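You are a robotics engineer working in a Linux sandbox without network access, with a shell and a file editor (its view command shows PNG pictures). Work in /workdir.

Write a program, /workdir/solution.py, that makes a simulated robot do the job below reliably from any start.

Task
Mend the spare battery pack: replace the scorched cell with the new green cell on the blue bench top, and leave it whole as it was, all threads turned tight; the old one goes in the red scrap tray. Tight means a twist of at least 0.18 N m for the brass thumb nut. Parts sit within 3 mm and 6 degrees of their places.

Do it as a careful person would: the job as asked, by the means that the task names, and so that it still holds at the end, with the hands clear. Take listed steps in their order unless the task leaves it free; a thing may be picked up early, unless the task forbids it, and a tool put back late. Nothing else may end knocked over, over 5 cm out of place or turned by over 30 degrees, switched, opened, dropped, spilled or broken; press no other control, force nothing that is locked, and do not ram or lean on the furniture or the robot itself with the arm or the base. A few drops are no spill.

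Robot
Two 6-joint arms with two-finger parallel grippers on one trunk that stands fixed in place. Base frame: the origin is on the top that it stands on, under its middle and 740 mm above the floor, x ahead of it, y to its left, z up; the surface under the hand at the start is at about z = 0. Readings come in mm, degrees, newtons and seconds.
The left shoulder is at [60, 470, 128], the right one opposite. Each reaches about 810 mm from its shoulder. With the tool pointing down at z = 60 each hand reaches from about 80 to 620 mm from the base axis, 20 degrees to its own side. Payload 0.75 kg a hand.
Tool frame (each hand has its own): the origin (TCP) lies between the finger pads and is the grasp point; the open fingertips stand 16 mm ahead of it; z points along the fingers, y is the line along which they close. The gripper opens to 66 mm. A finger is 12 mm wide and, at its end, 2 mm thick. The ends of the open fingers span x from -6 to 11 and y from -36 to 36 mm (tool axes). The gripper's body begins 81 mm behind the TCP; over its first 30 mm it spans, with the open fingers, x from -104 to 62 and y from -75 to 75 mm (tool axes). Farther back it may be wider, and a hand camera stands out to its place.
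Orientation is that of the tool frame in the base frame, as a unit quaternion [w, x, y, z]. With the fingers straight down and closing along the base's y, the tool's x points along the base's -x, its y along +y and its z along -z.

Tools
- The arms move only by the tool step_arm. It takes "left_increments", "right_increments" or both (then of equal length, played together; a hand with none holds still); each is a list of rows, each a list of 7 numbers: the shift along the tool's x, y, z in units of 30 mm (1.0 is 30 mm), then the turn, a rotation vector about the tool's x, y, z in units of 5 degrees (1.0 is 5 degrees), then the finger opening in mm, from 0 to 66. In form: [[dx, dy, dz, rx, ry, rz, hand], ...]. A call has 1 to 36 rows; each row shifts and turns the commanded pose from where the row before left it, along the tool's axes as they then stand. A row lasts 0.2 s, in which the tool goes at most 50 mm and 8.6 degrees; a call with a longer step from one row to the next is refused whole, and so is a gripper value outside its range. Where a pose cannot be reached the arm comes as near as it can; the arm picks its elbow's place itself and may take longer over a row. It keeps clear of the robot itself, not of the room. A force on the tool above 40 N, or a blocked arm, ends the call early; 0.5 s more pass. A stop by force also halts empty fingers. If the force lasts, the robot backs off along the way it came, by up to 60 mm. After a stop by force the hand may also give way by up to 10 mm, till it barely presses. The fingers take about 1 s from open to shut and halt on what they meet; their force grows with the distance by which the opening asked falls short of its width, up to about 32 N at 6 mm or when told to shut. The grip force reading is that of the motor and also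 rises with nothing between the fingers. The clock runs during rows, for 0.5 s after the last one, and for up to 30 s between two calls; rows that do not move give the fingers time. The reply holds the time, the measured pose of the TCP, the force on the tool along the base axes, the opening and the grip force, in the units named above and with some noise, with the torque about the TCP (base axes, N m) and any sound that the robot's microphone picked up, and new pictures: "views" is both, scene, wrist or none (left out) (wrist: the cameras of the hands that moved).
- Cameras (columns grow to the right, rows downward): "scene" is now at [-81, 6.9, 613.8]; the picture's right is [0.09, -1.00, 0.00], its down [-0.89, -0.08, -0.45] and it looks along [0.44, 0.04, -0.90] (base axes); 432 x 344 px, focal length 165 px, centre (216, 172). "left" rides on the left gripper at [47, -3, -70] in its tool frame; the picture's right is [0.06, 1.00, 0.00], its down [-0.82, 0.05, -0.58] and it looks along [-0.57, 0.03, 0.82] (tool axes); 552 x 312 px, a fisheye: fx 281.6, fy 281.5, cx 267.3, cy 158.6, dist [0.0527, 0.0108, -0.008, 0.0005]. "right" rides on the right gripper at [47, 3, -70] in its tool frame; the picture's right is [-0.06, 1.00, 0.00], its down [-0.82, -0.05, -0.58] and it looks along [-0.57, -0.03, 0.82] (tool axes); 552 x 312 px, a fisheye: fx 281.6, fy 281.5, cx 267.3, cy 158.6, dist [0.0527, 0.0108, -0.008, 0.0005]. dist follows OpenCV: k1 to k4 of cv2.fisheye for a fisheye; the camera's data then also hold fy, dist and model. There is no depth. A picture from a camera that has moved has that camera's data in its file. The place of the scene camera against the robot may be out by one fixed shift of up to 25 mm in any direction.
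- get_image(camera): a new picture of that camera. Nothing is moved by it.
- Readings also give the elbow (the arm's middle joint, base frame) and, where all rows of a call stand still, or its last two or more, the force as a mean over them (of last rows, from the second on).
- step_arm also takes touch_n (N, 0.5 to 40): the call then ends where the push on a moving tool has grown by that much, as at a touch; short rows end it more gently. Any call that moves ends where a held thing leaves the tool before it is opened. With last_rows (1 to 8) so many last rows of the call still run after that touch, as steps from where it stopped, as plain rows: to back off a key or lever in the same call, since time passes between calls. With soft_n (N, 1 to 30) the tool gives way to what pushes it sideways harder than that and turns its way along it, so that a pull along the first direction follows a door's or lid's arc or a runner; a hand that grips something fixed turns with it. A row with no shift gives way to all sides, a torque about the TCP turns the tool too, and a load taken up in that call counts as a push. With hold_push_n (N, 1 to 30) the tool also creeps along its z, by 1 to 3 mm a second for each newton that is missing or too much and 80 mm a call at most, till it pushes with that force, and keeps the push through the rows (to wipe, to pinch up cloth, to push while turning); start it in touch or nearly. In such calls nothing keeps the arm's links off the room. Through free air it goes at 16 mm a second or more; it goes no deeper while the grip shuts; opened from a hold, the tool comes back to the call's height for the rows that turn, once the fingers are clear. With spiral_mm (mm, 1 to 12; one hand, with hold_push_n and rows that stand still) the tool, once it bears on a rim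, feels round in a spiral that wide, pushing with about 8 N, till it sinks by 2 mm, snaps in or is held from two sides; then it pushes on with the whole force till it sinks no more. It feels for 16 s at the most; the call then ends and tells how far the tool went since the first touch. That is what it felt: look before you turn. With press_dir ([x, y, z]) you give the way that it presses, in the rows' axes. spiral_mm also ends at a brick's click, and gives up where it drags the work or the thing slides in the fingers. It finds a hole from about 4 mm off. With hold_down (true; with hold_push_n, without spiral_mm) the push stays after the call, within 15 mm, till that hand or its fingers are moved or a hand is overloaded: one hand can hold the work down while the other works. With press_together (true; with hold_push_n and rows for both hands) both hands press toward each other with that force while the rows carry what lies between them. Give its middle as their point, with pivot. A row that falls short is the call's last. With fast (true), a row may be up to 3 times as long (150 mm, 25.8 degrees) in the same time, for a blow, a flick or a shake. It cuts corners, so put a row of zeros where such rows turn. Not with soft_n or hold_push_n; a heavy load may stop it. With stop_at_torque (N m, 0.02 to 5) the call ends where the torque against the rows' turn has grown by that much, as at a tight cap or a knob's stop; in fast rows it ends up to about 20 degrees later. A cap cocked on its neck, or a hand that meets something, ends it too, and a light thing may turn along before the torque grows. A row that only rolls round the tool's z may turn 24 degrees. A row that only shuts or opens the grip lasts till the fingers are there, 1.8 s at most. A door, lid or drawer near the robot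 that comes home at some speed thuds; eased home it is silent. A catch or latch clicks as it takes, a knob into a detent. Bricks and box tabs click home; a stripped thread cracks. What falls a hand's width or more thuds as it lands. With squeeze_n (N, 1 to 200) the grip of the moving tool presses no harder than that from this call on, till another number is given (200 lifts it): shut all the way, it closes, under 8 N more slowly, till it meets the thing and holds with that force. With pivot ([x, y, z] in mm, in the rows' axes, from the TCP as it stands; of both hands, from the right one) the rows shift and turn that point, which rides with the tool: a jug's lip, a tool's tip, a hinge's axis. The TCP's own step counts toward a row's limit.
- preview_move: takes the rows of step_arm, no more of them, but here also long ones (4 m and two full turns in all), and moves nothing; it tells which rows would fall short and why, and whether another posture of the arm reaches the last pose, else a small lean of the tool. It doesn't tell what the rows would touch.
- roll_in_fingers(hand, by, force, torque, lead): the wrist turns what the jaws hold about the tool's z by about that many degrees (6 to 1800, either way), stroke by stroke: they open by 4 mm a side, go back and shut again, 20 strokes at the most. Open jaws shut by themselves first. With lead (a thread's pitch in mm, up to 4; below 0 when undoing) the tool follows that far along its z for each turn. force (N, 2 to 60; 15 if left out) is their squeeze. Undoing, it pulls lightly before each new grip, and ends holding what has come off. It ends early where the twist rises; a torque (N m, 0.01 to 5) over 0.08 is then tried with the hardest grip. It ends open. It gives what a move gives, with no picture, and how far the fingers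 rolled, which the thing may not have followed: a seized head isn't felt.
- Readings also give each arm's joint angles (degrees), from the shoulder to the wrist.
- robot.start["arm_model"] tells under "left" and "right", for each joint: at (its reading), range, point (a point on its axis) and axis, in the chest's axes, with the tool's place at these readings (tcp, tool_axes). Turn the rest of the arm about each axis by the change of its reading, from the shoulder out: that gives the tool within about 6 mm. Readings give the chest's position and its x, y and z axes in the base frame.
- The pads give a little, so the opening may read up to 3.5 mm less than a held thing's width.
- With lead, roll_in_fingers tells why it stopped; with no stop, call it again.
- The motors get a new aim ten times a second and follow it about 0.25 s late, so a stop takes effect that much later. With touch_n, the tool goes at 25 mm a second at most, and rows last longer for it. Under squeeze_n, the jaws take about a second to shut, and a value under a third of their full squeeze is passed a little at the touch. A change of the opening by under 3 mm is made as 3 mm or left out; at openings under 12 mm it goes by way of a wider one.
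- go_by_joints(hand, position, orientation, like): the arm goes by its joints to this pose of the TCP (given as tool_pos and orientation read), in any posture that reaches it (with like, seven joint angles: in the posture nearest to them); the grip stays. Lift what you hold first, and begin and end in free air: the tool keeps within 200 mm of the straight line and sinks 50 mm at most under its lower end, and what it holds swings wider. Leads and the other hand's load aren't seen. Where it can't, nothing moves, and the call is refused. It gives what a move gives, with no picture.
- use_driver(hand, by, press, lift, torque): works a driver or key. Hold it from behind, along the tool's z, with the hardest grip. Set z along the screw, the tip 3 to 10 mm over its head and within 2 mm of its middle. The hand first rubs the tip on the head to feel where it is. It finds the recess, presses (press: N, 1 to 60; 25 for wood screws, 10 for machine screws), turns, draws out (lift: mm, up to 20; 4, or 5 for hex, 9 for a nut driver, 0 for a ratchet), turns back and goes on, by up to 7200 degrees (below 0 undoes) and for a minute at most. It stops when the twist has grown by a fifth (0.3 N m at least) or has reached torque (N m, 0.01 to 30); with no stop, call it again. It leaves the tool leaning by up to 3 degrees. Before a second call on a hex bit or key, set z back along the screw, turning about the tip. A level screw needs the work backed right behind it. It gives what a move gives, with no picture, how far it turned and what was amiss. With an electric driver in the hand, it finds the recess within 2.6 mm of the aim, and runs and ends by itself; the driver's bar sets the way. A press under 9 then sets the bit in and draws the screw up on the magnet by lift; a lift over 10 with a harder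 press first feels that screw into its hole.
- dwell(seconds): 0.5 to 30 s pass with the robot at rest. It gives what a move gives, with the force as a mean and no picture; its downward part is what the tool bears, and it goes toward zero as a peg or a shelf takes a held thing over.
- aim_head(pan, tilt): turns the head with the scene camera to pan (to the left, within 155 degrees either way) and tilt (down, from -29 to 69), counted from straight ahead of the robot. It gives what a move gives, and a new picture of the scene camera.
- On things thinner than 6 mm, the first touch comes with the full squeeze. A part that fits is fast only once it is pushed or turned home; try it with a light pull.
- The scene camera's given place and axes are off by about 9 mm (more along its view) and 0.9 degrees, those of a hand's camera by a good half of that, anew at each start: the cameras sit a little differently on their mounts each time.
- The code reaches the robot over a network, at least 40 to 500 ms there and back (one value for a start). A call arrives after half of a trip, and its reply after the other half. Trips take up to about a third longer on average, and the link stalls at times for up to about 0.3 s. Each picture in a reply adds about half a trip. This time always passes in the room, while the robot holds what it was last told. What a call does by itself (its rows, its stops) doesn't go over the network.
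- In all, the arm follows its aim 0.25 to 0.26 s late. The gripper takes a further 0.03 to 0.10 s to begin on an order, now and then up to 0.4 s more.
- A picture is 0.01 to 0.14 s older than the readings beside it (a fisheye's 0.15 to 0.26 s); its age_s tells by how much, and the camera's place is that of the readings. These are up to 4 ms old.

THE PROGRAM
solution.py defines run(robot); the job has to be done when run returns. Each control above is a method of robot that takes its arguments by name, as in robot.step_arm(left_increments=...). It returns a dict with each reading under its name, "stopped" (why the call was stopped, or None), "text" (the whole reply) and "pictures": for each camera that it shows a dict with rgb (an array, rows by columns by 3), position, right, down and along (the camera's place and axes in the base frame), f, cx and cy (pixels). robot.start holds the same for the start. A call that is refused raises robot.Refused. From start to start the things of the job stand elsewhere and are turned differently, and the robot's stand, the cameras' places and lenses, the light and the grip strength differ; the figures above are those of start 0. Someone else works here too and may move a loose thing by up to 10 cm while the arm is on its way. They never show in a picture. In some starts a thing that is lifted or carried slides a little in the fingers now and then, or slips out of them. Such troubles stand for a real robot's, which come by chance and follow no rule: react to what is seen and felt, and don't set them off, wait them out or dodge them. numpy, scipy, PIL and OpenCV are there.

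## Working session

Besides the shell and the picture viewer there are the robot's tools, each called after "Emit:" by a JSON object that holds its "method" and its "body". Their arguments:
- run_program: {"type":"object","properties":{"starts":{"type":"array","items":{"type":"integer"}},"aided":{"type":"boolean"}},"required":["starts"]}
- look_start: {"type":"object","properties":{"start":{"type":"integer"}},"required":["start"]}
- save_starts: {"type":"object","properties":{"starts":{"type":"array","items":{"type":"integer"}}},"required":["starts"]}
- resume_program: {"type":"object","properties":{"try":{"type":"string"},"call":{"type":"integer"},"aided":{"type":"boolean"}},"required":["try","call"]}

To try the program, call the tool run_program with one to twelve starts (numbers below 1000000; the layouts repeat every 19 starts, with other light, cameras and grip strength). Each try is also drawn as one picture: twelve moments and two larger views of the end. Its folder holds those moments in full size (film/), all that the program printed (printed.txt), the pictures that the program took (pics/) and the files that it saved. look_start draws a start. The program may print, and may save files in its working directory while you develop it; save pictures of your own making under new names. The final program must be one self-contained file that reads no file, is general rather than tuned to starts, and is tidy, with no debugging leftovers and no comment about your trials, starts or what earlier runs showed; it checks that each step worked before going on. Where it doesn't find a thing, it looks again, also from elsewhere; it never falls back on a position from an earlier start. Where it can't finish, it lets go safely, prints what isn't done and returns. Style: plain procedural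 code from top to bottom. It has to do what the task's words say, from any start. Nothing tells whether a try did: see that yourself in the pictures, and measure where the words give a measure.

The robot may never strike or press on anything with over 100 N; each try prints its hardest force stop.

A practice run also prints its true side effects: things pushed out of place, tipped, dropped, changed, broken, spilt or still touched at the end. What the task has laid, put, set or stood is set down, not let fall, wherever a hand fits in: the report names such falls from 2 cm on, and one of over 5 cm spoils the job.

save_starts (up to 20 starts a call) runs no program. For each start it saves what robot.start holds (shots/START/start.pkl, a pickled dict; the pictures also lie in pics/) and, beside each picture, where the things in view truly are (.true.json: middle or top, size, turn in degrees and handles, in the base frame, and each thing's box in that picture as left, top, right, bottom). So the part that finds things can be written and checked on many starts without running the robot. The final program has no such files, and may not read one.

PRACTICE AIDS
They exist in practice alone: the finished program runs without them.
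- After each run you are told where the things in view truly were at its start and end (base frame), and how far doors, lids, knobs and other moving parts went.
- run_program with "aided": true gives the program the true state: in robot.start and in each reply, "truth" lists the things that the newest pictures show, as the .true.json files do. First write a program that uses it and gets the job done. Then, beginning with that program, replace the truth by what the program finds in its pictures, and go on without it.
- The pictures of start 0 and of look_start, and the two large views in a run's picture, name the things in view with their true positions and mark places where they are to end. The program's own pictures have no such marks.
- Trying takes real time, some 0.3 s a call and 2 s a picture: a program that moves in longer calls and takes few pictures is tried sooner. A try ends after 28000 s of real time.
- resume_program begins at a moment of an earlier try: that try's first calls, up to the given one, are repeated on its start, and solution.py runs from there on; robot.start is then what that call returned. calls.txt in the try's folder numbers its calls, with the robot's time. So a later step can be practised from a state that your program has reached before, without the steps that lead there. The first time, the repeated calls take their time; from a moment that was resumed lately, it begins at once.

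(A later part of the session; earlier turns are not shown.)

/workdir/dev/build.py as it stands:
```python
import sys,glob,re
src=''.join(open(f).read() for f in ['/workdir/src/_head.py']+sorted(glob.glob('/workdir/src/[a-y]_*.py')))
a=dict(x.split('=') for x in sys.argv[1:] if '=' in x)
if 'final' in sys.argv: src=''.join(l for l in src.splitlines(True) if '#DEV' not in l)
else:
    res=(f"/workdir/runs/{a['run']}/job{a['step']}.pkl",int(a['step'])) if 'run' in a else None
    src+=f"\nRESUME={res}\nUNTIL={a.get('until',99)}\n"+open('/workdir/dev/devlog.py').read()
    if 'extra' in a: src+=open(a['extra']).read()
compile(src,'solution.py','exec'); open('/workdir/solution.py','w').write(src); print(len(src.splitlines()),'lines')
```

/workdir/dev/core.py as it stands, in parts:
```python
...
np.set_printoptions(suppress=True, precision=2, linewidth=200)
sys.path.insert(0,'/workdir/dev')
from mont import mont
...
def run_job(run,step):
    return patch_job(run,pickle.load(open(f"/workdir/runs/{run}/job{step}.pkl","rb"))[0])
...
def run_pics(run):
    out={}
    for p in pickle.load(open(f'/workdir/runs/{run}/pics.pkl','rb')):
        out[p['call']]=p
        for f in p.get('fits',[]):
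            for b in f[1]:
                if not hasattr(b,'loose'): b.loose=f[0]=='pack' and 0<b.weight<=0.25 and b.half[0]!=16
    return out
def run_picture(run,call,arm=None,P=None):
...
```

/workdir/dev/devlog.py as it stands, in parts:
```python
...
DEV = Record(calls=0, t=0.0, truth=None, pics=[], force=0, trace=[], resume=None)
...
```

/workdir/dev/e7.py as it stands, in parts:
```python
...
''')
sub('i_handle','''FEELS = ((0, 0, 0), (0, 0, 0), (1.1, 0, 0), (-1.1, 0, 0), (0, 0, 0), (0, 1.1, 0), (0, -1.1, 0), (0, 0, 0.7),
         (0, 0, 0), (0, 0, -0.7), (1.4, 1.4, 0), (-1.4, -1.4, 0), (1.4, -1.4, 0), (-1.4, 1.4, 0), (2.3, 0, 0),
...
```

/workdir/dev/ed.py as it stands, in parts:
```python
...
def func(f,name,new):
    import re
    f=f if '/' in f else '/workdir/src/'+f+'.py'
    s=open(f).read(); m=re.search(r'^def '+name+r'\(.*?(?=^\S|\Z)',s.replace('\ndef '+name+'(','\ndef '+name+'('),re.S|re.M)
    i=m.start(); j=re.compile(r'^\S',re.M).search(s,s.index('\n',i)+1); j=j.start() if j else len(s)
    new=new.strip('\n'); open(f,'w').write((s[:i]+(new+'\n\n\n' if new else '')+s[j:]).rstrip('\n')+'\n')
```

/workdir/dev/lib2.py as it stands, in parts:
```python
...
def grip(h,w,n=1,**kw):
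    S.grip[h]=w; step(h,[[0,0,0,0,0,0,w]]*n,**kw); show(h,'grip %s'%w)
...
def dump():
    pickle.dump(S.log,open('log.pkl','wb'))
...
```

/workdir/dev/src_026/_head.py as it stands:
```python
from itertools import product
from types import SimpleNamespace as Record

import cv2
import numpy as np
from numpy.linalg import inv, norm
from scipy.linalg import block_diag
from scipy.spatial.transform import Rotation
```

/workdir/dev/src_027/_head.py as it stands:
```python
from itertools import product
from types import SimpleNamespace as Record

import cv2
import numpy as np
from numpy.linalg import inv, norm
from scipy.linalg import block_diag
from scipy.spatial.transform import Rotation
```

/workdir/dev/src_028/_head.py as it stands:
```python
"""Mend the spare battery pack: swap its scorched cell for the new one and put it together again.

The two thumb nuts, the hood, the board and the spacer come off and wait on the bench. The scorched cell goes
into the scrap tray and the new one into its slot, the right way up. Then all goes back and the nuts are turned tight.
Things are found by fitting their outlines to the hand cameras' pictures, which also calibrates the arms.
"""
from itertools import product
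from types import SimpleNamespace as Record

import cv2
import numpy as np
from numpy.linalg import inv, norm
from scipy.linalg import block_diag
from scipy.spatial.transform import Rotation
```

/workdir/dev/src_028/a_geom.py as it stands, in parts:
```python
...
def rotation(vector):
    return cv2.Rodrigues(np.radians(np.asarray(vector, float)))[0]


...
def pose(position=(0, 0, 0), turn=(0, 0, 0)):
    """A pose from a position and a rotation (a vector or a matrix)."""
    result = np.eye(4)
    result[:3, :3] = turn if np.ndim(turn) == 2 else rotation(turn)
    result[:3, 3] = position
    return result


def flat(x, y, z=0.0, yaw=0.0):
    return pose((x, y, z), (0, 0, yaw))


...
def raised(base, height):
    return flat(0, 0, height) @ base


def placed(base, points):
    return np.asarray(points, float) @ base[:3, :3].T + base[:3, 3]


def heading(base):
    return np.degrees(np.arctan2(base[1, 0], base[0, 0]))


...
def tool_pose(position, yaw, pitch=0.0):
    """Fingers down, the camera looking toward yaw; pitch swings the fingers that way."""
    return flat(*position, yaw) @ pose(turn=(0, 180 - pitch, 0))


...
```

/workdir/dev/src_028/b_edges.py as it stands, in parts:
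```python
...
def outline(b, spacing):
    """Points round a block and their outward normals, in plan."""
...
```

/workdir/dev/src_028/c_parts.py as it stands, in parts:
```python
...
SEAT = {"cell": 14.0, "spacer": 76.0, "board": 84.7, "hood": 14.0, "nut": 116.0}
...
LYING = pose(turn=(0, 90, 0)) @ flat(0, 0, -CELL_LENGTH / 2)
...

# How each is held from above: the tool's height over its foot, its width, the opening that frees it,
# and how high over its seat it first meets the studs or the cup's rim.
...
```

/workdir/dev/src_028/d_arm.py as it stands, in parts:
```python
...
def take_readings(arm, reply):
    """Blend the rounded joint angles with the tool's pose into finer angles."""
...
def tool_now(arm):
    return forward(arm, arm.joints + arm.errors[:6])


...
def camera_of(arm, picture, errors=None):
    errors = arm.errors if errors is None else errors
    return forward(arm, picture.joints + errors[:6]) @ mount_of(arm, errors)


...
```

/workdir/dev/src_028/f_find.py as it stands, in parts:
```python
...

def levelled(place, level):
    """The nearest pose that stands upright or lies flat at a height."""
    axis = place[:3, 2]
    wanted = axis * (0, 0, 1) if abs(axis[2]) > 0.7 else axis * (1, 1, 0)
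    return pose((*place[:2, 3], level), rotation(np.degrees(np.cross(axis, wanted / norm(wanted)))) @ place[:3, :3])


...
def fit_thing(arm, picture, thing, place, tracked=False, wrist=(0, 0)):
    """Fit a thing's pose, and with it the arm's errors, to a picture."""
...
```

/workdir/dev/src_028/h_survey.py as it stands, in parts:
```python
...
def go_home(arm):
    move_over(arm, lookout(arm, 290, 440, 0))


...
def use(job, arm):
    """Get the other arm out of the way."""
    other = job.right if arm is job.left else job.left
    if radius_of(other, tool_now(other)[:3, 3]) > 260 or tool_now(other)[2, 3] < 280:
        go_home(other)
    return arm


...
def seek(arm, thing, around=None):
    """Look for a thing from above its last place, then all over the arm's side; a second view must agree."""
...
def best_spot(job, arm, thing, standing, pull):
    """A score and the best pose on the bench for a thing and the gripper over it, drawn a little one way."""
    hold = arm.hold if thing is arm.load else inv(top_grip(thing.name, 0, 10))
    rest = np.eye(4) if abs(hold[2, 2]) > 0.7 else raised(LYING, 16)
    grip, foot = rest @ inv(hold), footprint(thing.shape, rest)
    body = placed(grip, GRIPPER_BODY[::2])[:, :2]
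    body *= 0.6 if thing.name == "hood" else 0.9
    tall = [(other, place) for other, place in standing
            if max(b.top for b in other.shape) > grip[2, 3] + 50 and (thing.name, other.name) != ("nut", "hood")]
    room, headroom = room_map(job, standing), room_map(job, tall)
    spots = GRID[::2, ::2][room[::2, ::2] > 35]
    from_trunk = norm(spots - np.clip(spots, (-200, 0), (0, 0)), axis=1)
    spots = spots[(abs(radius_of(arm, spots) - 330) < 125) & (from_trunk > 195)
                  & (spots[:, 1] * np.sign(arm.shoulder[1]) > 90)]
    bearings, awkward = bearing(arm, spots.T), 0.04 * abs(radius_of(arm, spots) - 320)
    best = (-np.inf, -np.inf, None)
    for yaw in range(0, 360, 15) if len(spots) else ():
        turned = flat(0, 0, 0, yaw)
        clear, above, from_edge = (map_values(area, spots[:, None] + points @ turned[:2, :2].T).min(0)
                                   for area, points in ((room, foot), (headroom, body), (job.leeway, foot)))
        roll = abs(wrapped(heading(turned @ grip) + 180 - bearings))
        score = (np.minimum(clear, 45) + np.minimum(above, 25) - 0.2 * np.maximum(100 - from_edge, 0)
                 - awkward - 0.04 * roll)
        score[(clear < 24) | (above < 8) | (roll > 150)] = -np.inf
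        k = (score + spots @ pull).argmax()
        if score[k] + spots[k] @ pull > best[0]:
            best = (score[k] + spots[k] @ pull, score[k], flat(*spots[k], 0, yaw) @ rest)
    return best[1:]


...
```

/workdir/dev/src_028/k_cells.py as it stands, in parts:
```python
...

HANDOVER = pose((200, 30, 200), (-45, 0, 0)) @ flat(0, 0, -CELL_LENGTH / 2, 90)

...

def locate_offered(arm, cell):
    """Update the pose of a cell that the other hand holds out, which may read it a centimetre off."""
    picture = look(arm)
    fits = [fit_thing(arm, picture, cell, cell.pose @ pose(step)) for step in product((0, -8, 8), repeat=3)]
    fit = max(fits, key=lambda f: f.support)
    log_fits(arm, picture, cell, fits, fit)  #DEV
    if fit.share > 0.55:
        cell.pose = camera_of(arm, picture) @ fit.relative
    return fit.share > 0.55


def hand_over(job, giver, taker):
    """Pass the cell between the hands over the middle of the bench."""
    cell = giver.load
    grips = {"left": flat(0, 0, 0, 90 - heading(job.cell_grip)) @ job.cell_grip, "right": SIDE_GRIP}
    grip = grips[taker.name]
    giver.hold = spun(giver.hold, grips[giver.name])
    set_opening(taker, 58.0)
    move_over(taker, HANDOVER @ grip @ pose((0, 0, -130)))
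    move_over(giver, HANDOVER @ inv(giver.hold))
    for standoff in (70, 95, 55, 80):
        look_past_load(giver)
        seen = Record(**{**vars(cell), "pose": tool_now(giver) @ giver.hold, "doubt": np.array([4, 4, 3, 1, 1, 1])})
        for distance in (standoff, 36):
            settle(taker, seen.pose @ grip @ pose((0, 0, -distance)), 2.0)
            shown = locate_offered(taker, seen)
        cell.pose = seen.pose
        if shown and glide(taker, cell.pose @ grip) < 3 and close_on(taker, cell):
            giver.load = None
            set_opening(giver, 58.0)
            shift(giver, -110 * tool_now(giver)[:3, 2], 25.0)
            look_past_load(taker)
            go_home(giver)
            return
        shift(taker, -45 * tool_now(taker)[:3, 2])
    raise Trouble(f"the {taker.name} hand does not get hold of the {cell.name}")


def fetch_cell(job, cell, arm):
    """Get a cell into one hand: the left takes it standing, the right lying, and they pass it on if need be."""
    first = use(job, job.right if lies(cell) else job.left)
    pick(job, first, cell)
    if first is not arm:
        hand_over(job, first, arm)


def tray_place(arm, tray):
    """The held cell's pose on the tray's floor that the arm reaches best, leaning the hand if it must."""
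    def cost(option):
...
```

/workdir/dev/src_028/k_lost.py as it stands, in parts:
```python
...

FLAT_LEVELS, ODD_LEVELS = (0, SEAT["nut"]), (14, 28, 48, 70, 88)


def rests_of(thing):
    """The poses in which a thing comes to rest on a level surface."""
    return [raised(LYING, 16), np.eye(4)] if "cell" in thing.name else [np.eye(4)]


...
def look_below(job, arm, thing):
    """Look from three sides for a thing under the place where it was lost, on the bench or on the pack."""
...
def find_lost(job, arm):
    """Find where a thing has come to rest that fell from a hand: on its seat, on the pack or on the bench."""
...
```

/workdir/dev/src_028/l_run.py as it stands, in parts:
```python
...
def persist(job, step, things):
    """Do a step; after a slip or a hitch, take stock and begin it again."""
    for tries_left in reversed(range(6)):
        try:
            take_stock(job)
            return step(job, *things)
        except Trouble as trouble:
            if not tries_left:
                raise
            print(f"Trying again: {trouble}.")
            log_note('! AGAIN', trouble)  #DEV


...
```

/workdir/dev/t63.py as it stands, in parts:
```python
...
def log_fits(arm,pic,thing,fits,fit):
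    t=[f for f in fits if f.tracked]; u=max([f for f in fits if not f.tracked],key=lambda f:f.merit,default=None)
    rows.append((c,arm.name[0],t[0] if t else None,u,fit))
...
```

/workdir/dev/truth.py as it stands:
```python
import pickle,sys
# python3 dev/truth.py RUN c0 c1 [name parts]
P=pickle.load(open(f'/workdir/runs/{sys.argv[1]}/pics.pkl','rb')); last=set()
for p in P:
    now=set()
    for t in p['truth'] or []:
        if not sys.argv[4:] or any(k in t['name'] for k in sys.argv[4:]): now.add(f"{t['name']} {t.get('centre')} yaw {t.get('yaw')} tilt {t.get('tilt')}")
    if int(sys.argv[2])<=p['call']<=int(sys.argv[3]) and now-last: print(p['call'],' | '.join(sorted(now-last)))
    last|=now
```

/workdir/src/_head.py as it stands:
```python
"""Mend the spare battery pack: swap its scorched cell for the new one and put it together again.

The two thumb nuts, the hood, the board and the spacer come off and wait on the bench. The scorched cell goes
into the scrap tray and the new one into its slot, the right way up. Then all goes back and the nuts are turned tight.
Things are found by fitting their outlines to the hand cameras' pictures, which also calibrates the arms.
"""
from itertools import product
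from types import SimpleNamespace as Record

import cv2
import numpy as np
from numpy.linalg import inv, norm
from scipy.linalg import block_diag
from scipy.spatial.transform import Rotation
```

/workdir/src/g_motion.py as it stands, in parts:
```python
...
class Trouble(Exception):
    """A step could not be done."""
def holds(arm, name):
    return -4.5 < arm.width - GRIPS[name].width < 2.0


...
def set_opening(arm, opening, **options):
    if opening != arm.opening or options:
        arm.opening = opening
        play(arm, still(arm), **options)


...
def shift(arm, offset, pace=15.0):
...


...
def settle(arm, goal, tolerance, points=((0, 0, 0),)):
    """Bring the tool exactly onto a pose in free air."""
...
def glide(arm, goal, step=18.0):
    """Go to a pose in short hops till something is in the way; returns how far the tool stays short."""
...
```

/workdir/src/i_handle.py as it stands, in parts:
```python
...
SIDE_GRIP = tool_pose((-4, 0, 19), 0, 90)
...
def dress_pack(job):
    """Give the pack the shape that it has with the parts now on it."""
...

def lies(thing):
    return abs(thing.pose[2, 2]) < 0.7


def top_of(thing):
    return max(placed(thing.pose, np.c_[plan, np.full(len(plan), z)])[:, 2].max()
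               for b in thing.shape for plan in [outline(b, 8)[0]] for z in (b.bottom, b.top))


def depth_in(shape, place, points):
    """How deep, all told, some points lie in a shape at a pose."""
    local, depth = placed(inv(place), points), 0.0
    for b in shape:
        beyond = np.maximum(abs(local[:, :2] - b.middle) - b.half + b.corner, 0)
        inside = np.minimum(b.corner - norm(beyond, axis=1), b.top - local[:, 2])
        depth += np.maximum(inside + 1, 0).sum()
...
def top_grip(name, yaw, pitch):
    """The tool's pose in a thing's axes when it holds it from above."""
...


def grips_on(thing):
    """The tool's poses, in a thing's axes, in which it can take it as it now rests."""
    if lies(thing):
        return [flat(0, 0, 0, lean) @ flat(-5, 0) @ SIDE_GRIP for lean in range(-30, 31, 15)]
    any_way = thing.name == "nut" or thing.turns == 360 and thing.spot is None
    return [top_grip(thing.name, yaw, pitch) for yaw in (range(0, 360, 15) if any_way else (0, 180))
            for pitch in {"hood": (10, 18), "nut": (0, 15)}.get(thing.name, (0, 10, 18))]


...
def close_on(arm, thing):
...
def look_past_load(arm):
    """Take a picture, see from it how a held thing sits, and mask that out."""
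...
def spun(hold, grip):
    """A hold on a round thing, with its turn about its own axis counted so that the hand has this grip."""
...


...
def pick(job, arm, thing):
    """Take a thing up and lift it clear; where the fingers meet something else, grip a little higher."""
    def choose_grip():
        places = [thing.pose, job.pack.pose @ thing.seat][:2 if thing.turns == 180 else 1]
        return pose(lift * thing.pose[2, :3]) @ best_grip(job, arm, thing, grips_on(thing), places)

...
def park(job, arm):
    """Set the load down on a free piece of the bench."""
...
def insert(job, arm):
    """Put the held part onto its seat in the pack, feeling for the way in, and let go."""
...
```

```bash
cd /workdir && python3 - <<'E'
import sys; sys.path.insert(0,'/workdir/dev'); from ed import *
s=open('src/c_parts.py').read(); i=s.index('# How each is held from above')
s=s[:i]+'''# How each is held from above: the tool's height over its foot, the widths by which it can be taken,
# the opening that frees it, and how high over its seat it first meets the studs or the cup's rim.
GRIPS = {"nut": Record(height=20, widths=(26,), opening=42, entry=4),
         "hood": Record(height=95, widths=(55,), opening=66, entry=13),
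         "board": Record(height=26.5, widths=(24, 38, 17), opening=54, entry=36.5),
         "spacer": Record(height=18.5, widths=(44,), opening=60, entry=42),
         "old cell": Record(height=65, widths=(32,), opening=46, entry=14),
         "new cell": Record(height=65, widths=(32,), opening=46, entry=14)}

# The turns about its length at which a part that has tumbled stays lying.
TUMBLES = {"board": (180, 113, -113), "spacer": (180,)}
'''
open('src/c_parts.py','w').write(s)
sub('g_motion','return -4.5 < arm.width - GRIPS[name].width < 2.0','return any(-4.5 < arm.width - width < 2.0 for width in GRIPS[name].widths)')
func('f_find','levelled','''
def corners_of(shape, place):
    return np.vstack([placed(place, np.c_[plan, np.full(len(plan), z)])
                      for b in shape for plan in [outline(b, 8)[0]] for z in (b.bottom, b.top)])


def rests_of(thing):
    """The poses in which a thing comes to rest on a level surface."""
    if "cell" in thing.name:
        return [raised(LYING, 16), np.eye(4)]
    tumbled = [pose(turn=(angle, 0, 0)) for angle in TUMBLES.get(thing.name, ())]
    return [np.eye(4)] + [raised(turn, -corners_of(thing.shape, turn)[:, 2].min()) for turn in tumbled]


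def levelled(place, level):
    """The nearest pose at a height that stands upright or lies flat, unless it clearly leans."""
    axis, steep = place[:3, 2], abs(place[2, 2])
    wanted = axis * (steep < 0.7, steep < 0.7, steep > 0.3)
    return pose((*place[:2, 3], level), rotation(np.degrees(np.cross(axis, wanted / norm(wanted)))) @ place[:3, :3])
''')
func('k_lost','rests_of','')
func('i_handle','top_of','''
def top_of(thing):
    return corners_of(thing.shape, thing.pose)[:, 2].max()


def tumble_of(thing):
    """The quarter or half turn about its length that leads from a part's top to the side that is now up."""
    quarters = round(np.arctan2(thing.pose[2, 1], thing.pose[2, 2]) / (np.pi / 2)) if thing.name in TUMBLES else 0
    middle = flat(0, 0, max(b.top for b in thing.shape) / 2)
    return middle @ pose(turn=(-90 * quarters, 0, 0)) @ inv(middle)
''')
func('i_handle','lies','''
def lies(thing):
    return "cell" in thing.name and abs(thing.pose[2, 2]) < 0.7
''')
sub('i_handle','''    return [top_grip(thing.name, yaw, pitch) for yaw in (range(0, 360, 15) if any_way else (0, 180))
''','''    return [tumble_of(thing) @ top_grip(thing.name, yaw, pitch)
            for yaw in (range(0, 360, 15) if any_way else (0, 180))
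''')
sub('i_handle','''        places = [thing.pose, job.pack.pose @ thing.seat][:2 if thing.turns == 180 else 1]
''','''        places = [thing.pose, job.pack.pose @ thing.seat @ inv(tumble_of(thing))][:2 if thing.turns == 180 else 1]
''')
sub('h_survey','''    rest = np.eye(4) if abs(hold[2, 2]) > 0.7 else raised(LYING, 16)
''','''    rest = min(rests_of(thing), key=lambda rest: (rest @ inv(hold))[2, 2])
''')
sub('h_survey','''    for yaw in range(0, 360, 15) if len(spots) else ():''','''    for yaw in range(0, 360, 15) if len(spots) and grip[2, 2] < -0.6 else ():''')
# hand-over moves to the handling part
func('k_cells','locate_offered','')
func('k_cells','hand_over','')
open('src/i_handle.py','a').write('''

def locate_offered(arm, thing):
    """Update the pose of a thing that the other hand holds out, which may read it a centimetre off."""
    picture = look(arm)
    fits = [fit_thing(arm, picture, thing, thing.pose @ pose(step)) for step in product((0, -8, 8), repeat=3)]
    fit = max(fits, key=lambda f: f.support)
    log_fits(arm, picture, thing, fits, fit)  #DEV
    if fit.share > 0.55:
        thing.pose = camera_of(arm, picture) @ fit.relative
    return fit.share > 0.55


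def hand_over(giver, taker, meeting, grip):
    """One hand holds its load out at a pose over the middle of the bench, and the other takes it with a grip."""
    thing = giver.load
    opening = min(GRIPS[thing.name].opening + 12.0, 66.0)
    set_opening(taker, opening)
    move_over(taker, meeting @ grip @ pose((0, 0, -130)))
    move_over(giver, meeting @ inv(giver.hold))
    for standoff in (70, 95, 55, 80):
        look_past_load(giver)
        seen = Record(**{**vars(thing), "pose": tool_now(giver) @ giver.hold, "doubt": np.array([4, 4, 3, 1, 1, 1])})
        for distance in (standoff, 36):
            settle(taker, seen.pose @ grip @ pose((0, 0, -distance)), 2.0)
            shown = locate_offered(taker, seen)
        thing.pose = seen.pose
        if shown and glide(taker, thing.pose @ grip) < 3 and close_on(taker, thing):
            giver.load = None
            set_opening(giver, opening)
            shift(giver, -110 * tool_now(giver)[:3, 2], 25.0)
            look_past_load(taker)
            go_home(giver)
            return
        shift(taker, -45 * tool_now(taker)[:3, 2])
    raise Trouble(f"the {taker.name} hand does not get hold of the {thing.name}")
''')
func('k_cells','fetch_cell','''
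def fetch_cell(job, cell, arm):
    """Get a cell into one hand: the left takes it standing, the right lying, and they pass it on if need be."""
    first = use(job, job.right if lies(cell) else job.left)
    pick(job, first, cell)
    if first is not arm:
        grips = {"left": flat(0, 0, 0, 90 - heading(job.cell_grip)) @ job.cell_grip, "right": SIDE_GRIP}
        first.hold = spun(first.hold, grips[first.name])
        hand_over(first, arm, CELL_MEETING, grips[arm.name])
''')
sub('k_cells','HANDOVER = ','CELL_MEETING = ')
sub('k_lost','''ODD_LEVELS = (0, SEAT["nut"]), (14, 28, 48, 70, 88)
''','''ODD_LEVELS = (0, SEAT["nut"]), (14, 28, 48, 70, 88)
PART_MEETING = pose((200, 40, 235), (-45, 0, 0)) @ flat(0, 0, 0, -90)
END_GRIP = tool_pose((88, 0, 6), 180, 90) @ pose((-2.5, 0, 0))
''')
func('k_lost','take_stock','''
def set_upright(job, part):
    """Turn a part that has tumbled: the right hand holds it by an end while the left changes its grip."""
    pick(job, use(job, job.left), part)
    ends = flat(0, 0, 0, 180 * (job.left.hold[0, 0] > 0))
    hand_over(job.left, job.right, PART_MEETING @ ends @ inv(tumble_of(part)), ends @ END_GRIP)
    hand_over(job.right, job.left, PART_MEETING @ ends, ends @ top_grip(part.name, 0, 0))
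    park(job, use(job, job.left))


def take_stock(job):
    """Set down what is held, find what has fallen and right what has tumbled."""
    for arm in (job.left, job.right):
        if arm.load is not None:
            park(job, use(job, arm))
            seek(arm, job.pack)
        if arm.lost is not None:
            find_lost(job, arm)
    for part in job.parts.values():
        if part.spot is None and part.pose[2, 2] < 0.3:
            set_upright(job, part)
''')
E
grep -n "\.width\b" src/*.py | grep -v "arm.width\|picture.width\|\[0\].width"; python3 dev/build.py && python3 dev/lint.py
cat > dev/t74.py <<'E'
# replay look_below on the recorded pictures of a fall
import sys; exec(open('/workdir/dev/core.py').read())
run,step,name,call=sys.argv[1],int(sys.argv[2]),sys.argv[3],int(sys.argv[4])
job=run_job(run,step); P=run_pics(run); T={x['call']:x for x in pickle.load(open(f'/workdir/runs/{run}/trace.pkl','rb'))}
thing=job.parts[name]; thing.spot=None; dress_pack(job); arm=job.left
hold=P[max(c for c in P if c<call)]['hold']; thing.pose=T[call]['tool']@hold
calls=iter(int(c) for c in sys.argv[5:])
move_over=lambda *a:None
def look(a):
    return run_picture(run,next(calls),arm,P)[1]
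log_note=print
t0=time.time(); print(look_below(job,arm,thing),thing.pose.round(2),thing.level,time.time()-t0)
E
python3 dev/t74.py 028_start142 4 board 216 220 222 224; grep -n "below" runs/028_start{128,132,145}/log.txt | cut -c1-220
```

```text
1890 lines
unused local along in visible_edges
unused local brightness in calibrate_mount
unused local score in search
unused local loose in locate_load
unused local plan in footprint
unused local vacant in dress_pack
unused ['RESUME', 'os']
long lines [1846, 1852, 1853, 1855, 1858, 1860, 1861, 1872, 1884, 1890]
below [(558, array([ 11., 197.,  24.]), np.float64(-1.0)), (561, array([ 10., 197.,  24.]), np.float64(-1.0)), (562, array([  9., 197.,  24.]), np.float64(-1.0))]
True [[  0.01  -1.     0.03   9.36]
 [ -1.    -0.01   0.   196.83]
 [ -0.    -0.03  -1.    23.99]
 [  0.     0.     0.     1.  ]] 23.994612495030804 69.34088349342346
runs/028_start128/log.txt:231:  [441] below [(906, array([262., 620.,   1.]), np.float64(1.0)), (903, array([262., 620.,   2.]), np.float64(1.0)), (912, array([262., 619.,   2.]), np.float64(1.0))]
runs/028_start132/log.txt:168:  [374] below [(1215, array([  1., 212.,  -1.]), np.float64(1.0)), (1242, array([  0., 212.,  -0.]), np.float64(1.0)), (1242, array([  1., 211.,  -1.]), np.float64(1.0))]
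runs/028_start145/log.txt:85:  [293] below [(937, array([170., 101.,  -0.]), np.float64(1.0)), (936, array([170., 101.,   0.]), np.float64(1.0)), (929, array([170., 101.,  -0.]), np.float64(1.0))]
```

```bash
cd /workdir && sed -n 214,221p runs/028_start142/calls.txt | cut -c1-120; python3 - <<'E'
import pickle
for r,c0 in (('128',432),('132',366),('145',284)):
    print(r,[p['call'] for p in pickle.load(open(f'/workdir/runs/028_start{r}/pics.pkl','rb')) if c0<=p['call']<c0+12])
E
cat > dev/x142.py <<'E'

def dev_start(robot, job):
    job, DEV.calls, DEV.t = pickle.load(open('/workdir/runs/028_start142/job4.pkl', 'rb')); DEV.resume = 4; DEV.calls = 216
    job.left.robot = job.right.robot = robot
    for arm in (job.left, job.right): take_readings(arm, robot.start); arm.aim = arm.joints
    arm, board = job.left, job.parts['board']
    P = [p for p in pickle.load(open('/workdir/runs/028_start142/pics.pkl', 'rb')) if p['call'] == 214][0]
    board.spot = None; dress_pack(job); board.pose = tool_now(arm) @ P['hold']; arm.lost = board; arm.opening = 0.0
    return job
E
```

```text
214 552.5 s step_arm
215 554.9 s step_arm
216 557.6 s step_arm
217 559.4 s step_arm
218 561.2 s step_arm
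219 563.0 s step_arm
220 564.0 s step_arm
221 567.2 s step_arm
128 [437, 439, 441]
132 [370, 372, 374]
145 [289, 291, 293]
```

```bash
cd /workdir && (python3 dev/t74.py 028_start128 10 board 432 437 439 441 > /tmp/a1.txt 2>&1 &  python3 dev/t74.py 028_start132 9 spacer 366 370 372 374 > /tmp/a2.txt 2>&1; python3 dev/t74.py 028_start145 4 board 284 289 291 293 > /tmp/a3.txt 2>&1; wait); sed 's/np.float64//g; s/array//g' /tmp/a1.txt /tmp/a2.txt /tmp/a3.txt; python3 dev/build.py until=5 extra=dev/x142.py
```

```text
below [(909, ([262., 621.,   1.]), (1.0)), (625, ([262., 621.,  13.]), (-1.0)), (175, ([258., 635.,  20.]), (-0.4)), (901, ([262., 620.,   2.]), (1.0)), (543, ([262., 620.,  14.]), (-1.0)), (904, ([262., 619.,   2.]), (1.0)), (507, ([262., 620.,  14.]), (-1.0)), (177, ([258., 637.,  20.]), (-0.38))]
True [[  0.97  -0.26  -0.01 261.88]
 [  0.26   0.97   0.01 620.51]
 [  0.    -0.01   1.     1.37]
 [  0.     0.     0.     1.  ]] 1.3688564820592957 9.752935409545898
below [(1217, ([  1., 212.,  -1.]), (1.0)), (680, ([  1., 211.,  13.]), (-1.0)), (373, ([  1., 211.,  14.]), (-1.0)), (1238, ([  0., 212.,  -1.]), (1.0)), (693, ([  0., 212.,  14.]), (-1.0)), (1240, ([  1., 211.,  -1.]), (1.0)), (550, ([  1., 211.,  13.]), (-1.0))]
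True [[  0.01  -1.     0.     1.03]
 [  1.     0.01  -0.   211.38]
 [  0.     0.     1.    -0.76]
 [  0.     0.     0.     1.  ]] 0.0 5.17073655128479
below [(941, ([170., 101.,  -0.]), (1.0)), (498, ([170., 101.,  12.]), (-1.0)), (153, ([186., 101.,  21.]), (-0.39)), (937, ([170., 101.,   0.]), (1.0)), (536, ([170., 100.,  13.]), (-1.0)), (487, ([170., 101.,  13.]), (-1.0)), (149, ([154., 101.,  20.]), (-0.4)), (929, ([170., 101.,  -0.]), (1.0)), (412, ([169., 103.,  16.]), (-1.0)), (218, ([188., 101.,  20.]), (-0.4))]
True [[ -0.    -1.    -0.   170.14]
 [  1.    -0.    -0.   100.78]
 [  0.    -0.     1.    -0.11]
 [  0.     0.     0.     1.  ]] 0.0 58.11794090270996
1899 lines
```

Emit:
{"method": "resume_program", "body": {"try": "028_start142", "call": 216, "aided": true}}

```text
start 142: the program ran to its end; ended at 557 s after 0 calls; force stops 0; side effects: none; picture: runs/029_start142/film.png
truly, at the start (base frame, mm): battery pack base middle [111.0, 149.0, 63.0], turned -84.0 degrees; green cell middle [102.0, -79.0, 22.0], turned -90.0 degrees; battery pack hood middle [111.0, 149.0, 65.0], turned -84.0 degrees; brass thumb nut middle [102.0, 241.0, 124.0], turned -84.0 degrees; brass thumb nut middle [121.0, 58.0, 124.0], turned -84.0 degrees; scrap top [140.0, -205.0, 4.0], turned -90.0 degrees; bench meter range knob middle [274.0, 529.0, 50.0], turned to 0.0 degrees (shut 0.0, open 180.0); bench meter middle [395.0, 600.0, 45.0], turned -85.0 degrees; battery leaflet middle [402.0, 197.0, 133.0], turned -87.0 degrees; safety goggles middle [410.0, -370.0, 37.0], turned -115.0 degrees; red scrap tray middle [140.0, -205.0, 16.0], turned -90.0 degrees
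truly, at the end (base frame, mm): battery pack base middle [111.0, 149.0, 63.0], turned -84.0 degrees; green cell middle [105.0, 209.0, 49.0], turned -84.0 degrees; green cell middle [109.0, 169.0, 49.0], turned -84.0 degrees; green cell middle [102.0, -79.0, 22.0], turned -90.0 degrees; green cell middle [118.0, 90.0, 49.0], turned -84.0 degrees; yellow cell spacer middle [111.0, 149.0, 83.0], turned -84.0 degrees; contact board middle [10.0, 197.0, 11.0], turned -85.0 degrees; battery pack hood middle [222.0, 349.0, 51.0], turned -90.0 degrees; brass thumb nut middle [-147.0, 357.0, 8.0], turned -85.0 degrees; scorched cell middle [113.0, 129.0, 49.0], turned -84.0 degrees; scrap top [140.0, -205.0, 4.0], turned -90.0 degrees; safety goggles middle [410.0, -370.0, 37.0], turned -115.0 degrees; red scrap tray middle [140.0, -205.0, 16.0], turned -90.0 degrees
truly, parts that move: bench meter range knob turns from 0 (shut) to 180 (open) degrees: 0 at the start, 0 to 0 on the way, 0 at the end
Traceback (most recent call last):
  File "solution.py", line 1888, in run
    try: real_run(robot)
         ~~~~~~~~^^^^^^^
  File "solution.py", line 1821, in run
    job = new_job(robot)
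  File "solution.py", line 1726, in new_job
    job = Record(left=new_arm(robot, "left"), right=new_arm(robot, "right"), free=np.zeros(GRID.shape[:2], bool),
                      ~~~~~~~^^^^^^^^^^^^^^^
  File "solution.py", line 306, in new_arm
    model, lens = start["arm_model"][name], start["pictures"][name]
                                            ~~~~~~~~~~~~~~~~~^^^^^^
KeyError: 'left'

end call 0 t 0.0
```

```bash
cd /workdir && cat >> dev/x142.py <<'E'
def new_job(robot): return None
E
python3 dev/build.py until=5 extra=dev/x142.py
```

```text
1900 lines
```

Emit:
{"method": "resume_program", "body": {"try": "028_start142", "call": 216, "aided": true}}

```text
start 142: the program ran to its end; ended at 766 s after 83 calls; force stops 0; side effects: none; picture: runs/030_start142/film.png
truly, at the start (base frame, mm): battery pack base middle [111.0, 149.0, 63.0], turned -84.0 degrees; green cell middle [102.0, -79.0, 22.0], turned -90.0 degrees; battery pack hood middle [111.0, 149.0, 65.0], turned -84.0 degrees; brass thumb nut middle [102.0, 241.0, 124.0], turned -84.0 degrees; brass thumb nut middle [121.0, 58.0, 124.0], turned -84.0 degrees; scrap top [140.0, -205.0, 4.0], turned -90.0 degrees; bench meter range knob middle [274.0, 529.0, 50.0], turned to 0.0 degrees (shut 0.0, open 180.0); bench meter middle [395.0, 600.0, 45.0], turned -85.0 degrees; battery leaflet middle [402.0, 197.0, 133.0], turned -87.0 degrees; safety goggles middle [410.0, -370.0, 37.0], turned -115.0 degrees; red scrap tray middle [140.0, -205.0, 16.0], turned -90.0 degrees
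truly, at the end (base frame, mm): battery pack base middle [111.0, 149.0, 63.0], turned -84.0 degrees; green cell middle [105.0, 209.0, 49.0], turned -84.0 degrees; green cell middle [109.0, 169.0, 49.0], turned -84.0 degrees; green cell middle [102.0, -79.0, 22.0], turned -90.0 degrees; green cell middle [118.0, 90.0, 49.0], turned -84.0 degrees; yellow cell spacer middle [111.0, 149.0, 83.0], turned -84.0 degrees; contact board middle [-56.0, 198.0, 11.0], turned -89.0 degrees; battery pack hood middle [222.0, 349.0, 51.0], turned -90.0 degrees; brass thumb nut middle [-147.0, 357.0, 8.0], turned -85.0 degrees; scorched cell middle [113.0, 129.0, 49.0], turned -84.0 degrees; scrap top [140.0, -205.0, 4.0], turned -90.0 degrees; safety goggles middle [410.0, -370.0, 37.0], turned -115.0 degrees; bench meter middle [395.0, 600.0, 45.0], turned -85.0 degrees; battery leaflet middle [402.0, 197.0, 133.0], turned -87.0 degrees; red scrap tray middle [140.0, -205.0, 16.0], turned -90.0 degrees
truly, parts that move: bench meter range knob turns from 0 (shut) to 180 (open) degrees: 0 at the start, 0 to 0 on the way, 0 at the end
4:216 5:295 6:295 7:295 8:295 9:295 10:295 11:295 12:295 13:295 The pack is mended.
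end call 299 t 765.6
```

```bash
cd /workdir && cut -c1-200 runs/030_start142/log.txt | head -80; python3 dev/truth.py 030_start142 0 400 board
```

```text
== 4 take off the board call 216 t 529.7 cpu 1
  [224] below [(518, array([ 17., 199.,  23.]), np.float64(-1.0)), (519, array([ 17., 199.,  24.]), np.float64(-1.0)), (522, array([ 16., 199.,  24.]), np.float64(-1.0))]
  [228] l board [ 16.7 200.   24.1] -86.1 d [ 0.96  0.94  0.59 -0.04  1.44 -0.07] 0.98/1.00/124 0.98/1.00/124 0.98/1.00/124
  [230] l settle 1 [ 0.27  0.89 -0.51  0.   -0.03 -0.15] F [-0.4, 0.4, 0.3]
  [231] l board [ 16.7 199.8  23.9] -86.1 d [-0.19 -0.24 -0.37 -0.   -0.04 -0.02] 0.98/1.00/130 0.98/1.00/130 0.98/1.00/130
  [232] l settle glide [ 0.24 -0.52  0.01  0.27 -0.06 -0.11] F [0.1, -1.3, 2.6]
  [232] l settle 0 [ 0.24 -0.52  0.01  0.27 -0.06 -0.11] F [0.1, -1.3, 2.6]
  [234] l hold board w 36.9 [-0.08  0.57 -0.14 -0.07 -0.09 -0.01] 0.99/1.00/186
  [236] l hold board w 36.9 [-0.11 -0.    0.01 -0.03 -0.    0.02] 0.98/1.00/187
  [240] l hold board w 36.9 [ 0.33 -0.06 -0.09  0.01 -0.12  0.04] 0.95/0.76/175
  [241] r settle 0 [-1.59 -0.63  1.65  0.16 -0.7  -0.08] F [1.2, -0.6, 1.6]
  [242] r board [199.3  51.9 254.4] -89.9 d [ 0.02 -5.66  2.29 -0.16  0.1  -0.04] 0.91/0.96/160 0.91/0.96/159 0.91/0.96/158
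  [243] r settle 1 [-1.15  0.9  -0.97  0.12  0.05  0.26] F [0.3, -0.1, 2.2]
  [244] r board [199.6  51.9 254.1] -89.7 d [ 0.08  0.18  0.09  0.01  0.26 -0.1 ] 0.92/0.91/162 0.92/0.91/162 0.91/0.91/158
  [246] r settle glide [ 0.3  -0.27  1.54  0.1  -0.1  -0.03] F [-0.7, -3.9, -2.2]
  [250] r hold board w 36.9 [-0.13  1.26  0.08  0.   -0.15 -0.15] 0.94/0.98/235 0.94/0.98/236 0.94/0.98/236
  [254] r hold board w 36.9 [-0.23  0.08  0.05  0.05 -0.15 -0.05] 0.91/0.07/217
  [255] l settle 0 [-1.59  0.47 -0.49  0.16  0.19  0.05] F [1.4, 1.5, 1.5]
  [256] l board [198.3  44.  235.5] -89.8 d [-0.86  4.15  0.6   0.12 -0.05  0.12] 0.90/0.74/169 0.90/0.73/166 0.91/0.74/163
  [257] l settle 1 [ 0.6   0.46 -0.57  0.17  0.15 -0.22] F [-1.2, -0.6, 2.3]
  [258] l board [199.3  44.6 236.2] -89.6 d [-0.07 -0.17  0.73  0.14 -0.06  0.04] 0.92/0.66/185 0.91/0.66/178 0.92/0.66/177
  [260] l settle glide [-0.76 -0.93  1.89 -0.03  0.05 -0.1 ] F [-1.1, 3.6, -2.0]
  [264] l hold board w 22.9 [-0.57  0.14  0.06  0.1  -0.13  0.04] 0.77/0.79/141
  [265] spot board [-50. 200.] -90.00000000000001 67.90434496209542 2
  [268] l hold board w 22.9 [-0.14  0.04  0.07 -0.05  0.12 -0.06] 0.78/0.94/143
  [272] l settle glide [ 0.55  0.39  1.63  0.07 -0.13  0.15] F [2.2, 2.5, 13.8]
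  [275] l board [-49.3 200.9   1.1] -89.8 d [ 0.12  0.44  0.45  0.12 -0.05  0.08] 0.88/0.94/170 0.88/0.94/170 0.88/0.94/169
  [278] l board [-49.1 200.4   1.2] -89.8 d [ 0.17 -0.5   0.08 -0.03  0.05 -0.01] 0.90/0.95/177 0.90/0.95/178 0.90/0.95/177
  [279] l settle 0 [-0.44  0.88  0.02  0.19  0.03 -0.03] F [0.2, -1.4, 2.0]
  [280] l board [-49.1 200.8   0.8] -89.8 d [-0.14  0.43 -0.57 -0.12  0.04 -0.01] 0.85/0.96/169 0.84/0.96/168 0.84/0.96/167
  [282] l settle glide [-0.27  0.35  0.64  0.08  0.04 -0.03] F [-0.9, -0.9, 2.5]
  [282] l settle 0 [-0.27  0.35  0.64  0.08  0.04 -0.03] F [-0.9, -0.9, 2.5]
  [284] l hold board w 22.9 [-0.3   0.94 -0.14 -0.08  0.01  0.16] 0.81/0.93/150
  [286] l hold board w 22.9 [-0.15 -0.02  0.16  0.13 -0.03  0.  ] 0.78/0.93/144
  [286] spot board [-50. 200.] -90.00000000000001 67.90434496209542 2
  [288] l hold board w 22.9 [-0.03 -0.    0.03  0.01 -0.03 -0.  ] 0.79/0.93/147
  [292] l settle glide [0.35 0.88 1.67 0.03 0.01 0.02] F [0.3, 1.9, 12.8]
  [295] l board [-49.7 200.8   1. ] -89.9 d [-0.07 -0.14  0.37  0.17 -0.23  0.04] 0.83/0.96/157 0.83/0.96/158 0.83/0.96/157
== 5 take off the spacer call 295 t 755.0 cpu 72
== 6 find the scorched cell and the tray call 295 t 755.0 cpu 72
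== 7 scrap the old cell call 295 t 755.0 cpu 72
== 8 fit the new cell call 295 t 755.0 cpu 72
== 9 put back the spacer call 295 t 755.0 cpu 72
== 10 put back the board call 295 t 755.0 cpu 72
== 11 put back the hood call 295 t 755.0 cpu 72
== 12 screw on a nut call 295 t 755.0 cpu 72
== 13 screw on a nut call 295 t 755.0 cpu 72
220 contact board [10.0, 197.0, 11.0] yaw -85.0 tilt 180
234 contact board [11.0, 197.0, 11.0] yaw -85.0 tilt 180
236 contact board [12.0, 197.0, 41.0] yaw -85.0 tilt 180
240 contact board [194.0, 47.0, 243.0] yaw -89.0 tilt 135
242 contact board [195.0, 47.0, 244.0] yaw -89.0 tilt 135
244 contact board [195.0, 46.0, 245.0] yaw -89.0 tilt 135
250 contact board [196.0, 46.0, 245.0] yaw -89.0 tilt 135
254 contact board [194.0, 51.0, 243.0] yaw -89.0 tilt 45
256 contact board [194.0, 51.0, 244.0] yaw -89.0 tilt 45
264 contact board [194.0, 50.0, 245.0] yaw -89.0 tilt 45
268 contact board [-56.0, 199.0, 39.0] yaw -89.0 tilt 0
275 contact board [-56.0, 198.0, 11.0] yaw -89.0 tilt 0
284 contact board [-54.0, 198.0, 11.0] yaw -89.0 tilt 0
286 contact board [-55.0, 196.0, 41.0] yaw -89.0 tilt 0
288 contact board [-56.0, 197.0, 40.0] yaw -89.0 tilt 0
```

```bash
cd /workdir && cat > dev/xstage.py <<'E'

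def dev_resume(robot, path):
    job, DEV.calls, DEV.t = pickle.load(open(path, 'rb'))
    job.left.robot = job.right.robot = robot
    return job
def stage(job, part, angle):
    pick(job, use(job, job.left), part)
    ends = flat(0, 0, 0, 180 * (job.left.hold[0, 0] > 0))
    middle = flat(0, 0, max(b.top for b in part.shape) / 2); T = middle @ pose(turn=(angle, 0, 0)) @ inv(middle)
    hand_over(job.left, job.right, PART_MEETING @ ends, ends @ END_GRIP)
    hand_over(job.right, job.left, PART_MEETING @ ends @ inv(T), T @ ends @ top_grip(part.name, 0, 0))
    park(job, use(job, job.left))
    log_note('staged', part.name, angle, part.pose.round(2).tolist())
def lose(job, part):
    part.pose, part.level, job.left.lost = flat(*(part.pose[:2, 3] + (20, -15)), 150, heading(part.pose) + 12), None, part
def real_run(robot):
    job = dev_resume(robot, '/workdir/runs/028_start145/job5.pkl')
    board, spacer = job.parts['board'], job.parts['spacer']
    for angle in (90, -90):
        stage(job, board, angle); lose(job, board); take_stock(job); log_note('righted', board.pose[2, 2]); print(angle, DEV.calls)
    stage(job, spacer, 180); print('spacer', DEV.calls)
    robot = job.left.robot; job.left.robot = job.right.robot = None
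    pickle.dump((job, DEV.calls, DEV.t), open('job5.pkl', 'wb')); job.left.robot = job.right.robot = robot
    lose(job, spacer); find_lost(job, job.left)
E
python3 dev/build.py extra=dev/xstage.py
```

```text
1914 lines
```

Emit:
{"method": "resume_program", "body": {"try": "028_start145", "call": 314, "aided": true}}

```text
start 145: the program ran to its end; ended at 1412 s after 278 calls; force stops 0; side effects: none; picture: runs/031_start145/film.png
truly, at the start (base frame, mm): battery pack base middle [48.0, 194.0, 63.0], turned -112.0 degrees; green cell middle [102.0, -79.0, 22.0], turned -90.0 degrees; battery pack hood middle [48.0, 194.0, 65.0], turned -112.0 degrees; brass thumb nut middle [82.0, 280.0, 124.0], turned -112.0 degrees; brass thumb nut middle [14.0, 109.0, 124.0], turned -112.0 degrees; scrap top [140.0, -205.0, 4.0], turned -90.0 degrees; bench meter range knob middle [274.0, 529.0, 50.0], turned to 0.0 degrees (shut 0.0, open 180.0); bench meter middle [395.0, 600.0, 45.0], turned -85.0 degrees; safety goggles middle [410.0, -370.0, 37.0], turned -115.0 degrees; red scrap tray middle [140.0, -205.0, 16.0], turned -90.0 degrees; battery leaflet middle [390.0, 28.0, 133.0], turned -96.0 degrees
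truly, at the end (base frame, mm): battery pack base middle [48.0, 195.0, 63.0], turned -112.0 degrees; green cell middle [70.0, 251.0, 49.0], turned -112.0 degrees; green cell middle [56.0, 214.0, 49.0], turned -112.0 degrees; green cell middle [102.0, -79.0, 22.0], turned -90.0 degrees; green cell middle [26.0, 139.0, 49.0], turned -112.0 degrees; yellow cell spacer middle [337.0, 356.0, 7.0], turned -1.0 degrees; contact board middle [184.0, 106.0, 11.0], turned -90.0 degrees; battery pack hood middle [-106.0, 197.0, 51.0], turned -105.0 degrees; brass thumb nut middle [226.0, 266.0, 8.0], turned 173.0 degrees; brass thumb nut middle [-155.0, 347.0, 8.0], turned -177.0 degrees; scorched cell middle [41.0, 176.0, 49.0], turned -112.0 degrees; scrap top [140.0, -205.0, 4.0], turned -90.0 degrees; bench meter range knob middle [274.0, 529.0, 50.0], turned to 0.0 degrees (shut 0.0, open 180.0); bench meter middle [395.0, 600.0, 45.0], turned -85.0 degrees; safety goggles middle [410.0, -370.0, 37.0], turned -115.0 degrees; battery leaflet middle [390.0, 28.0, 133.0], turned -96.0 degrees
truly, parts that move: bench meter range knob turns from 0 (shut) to 180 (open) degrees: 0 at the start, 0 to 0 on the way, 0 at the end
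90 427
-90 546
ace):
       ~~~~~~~~^^^^^^^^^^^^
  File "solution.py", line 1243, in set_down
    look_past_load(arm)
    ~~~~~~~~~~~~~~^^^^^
  File "solution.py", line 1198, in look_past_load
    picture = look(arm)
  File "solution.py", line 755, in look
    return new_picture(arm, play(arm, still(arm), views="wrist")["pictures"][arm.name])
                            ~~~~^^^^^^^^^^^^^^^^^^^^^^^^^^^^^^^^
  File "solution.py", line 736, in play
    return heed(arm, arm.robot.step_arm(**{arm.name + "_increments": rows}, **options))
  File "solution.py", line 730, in heed
    raise Trouble(f"the {arm.lost.name} slipped out of the {arm.name} hand")
<run_path>.Trouble: the spacer slipped out of the left hand

end call 592 t 1411.5
```

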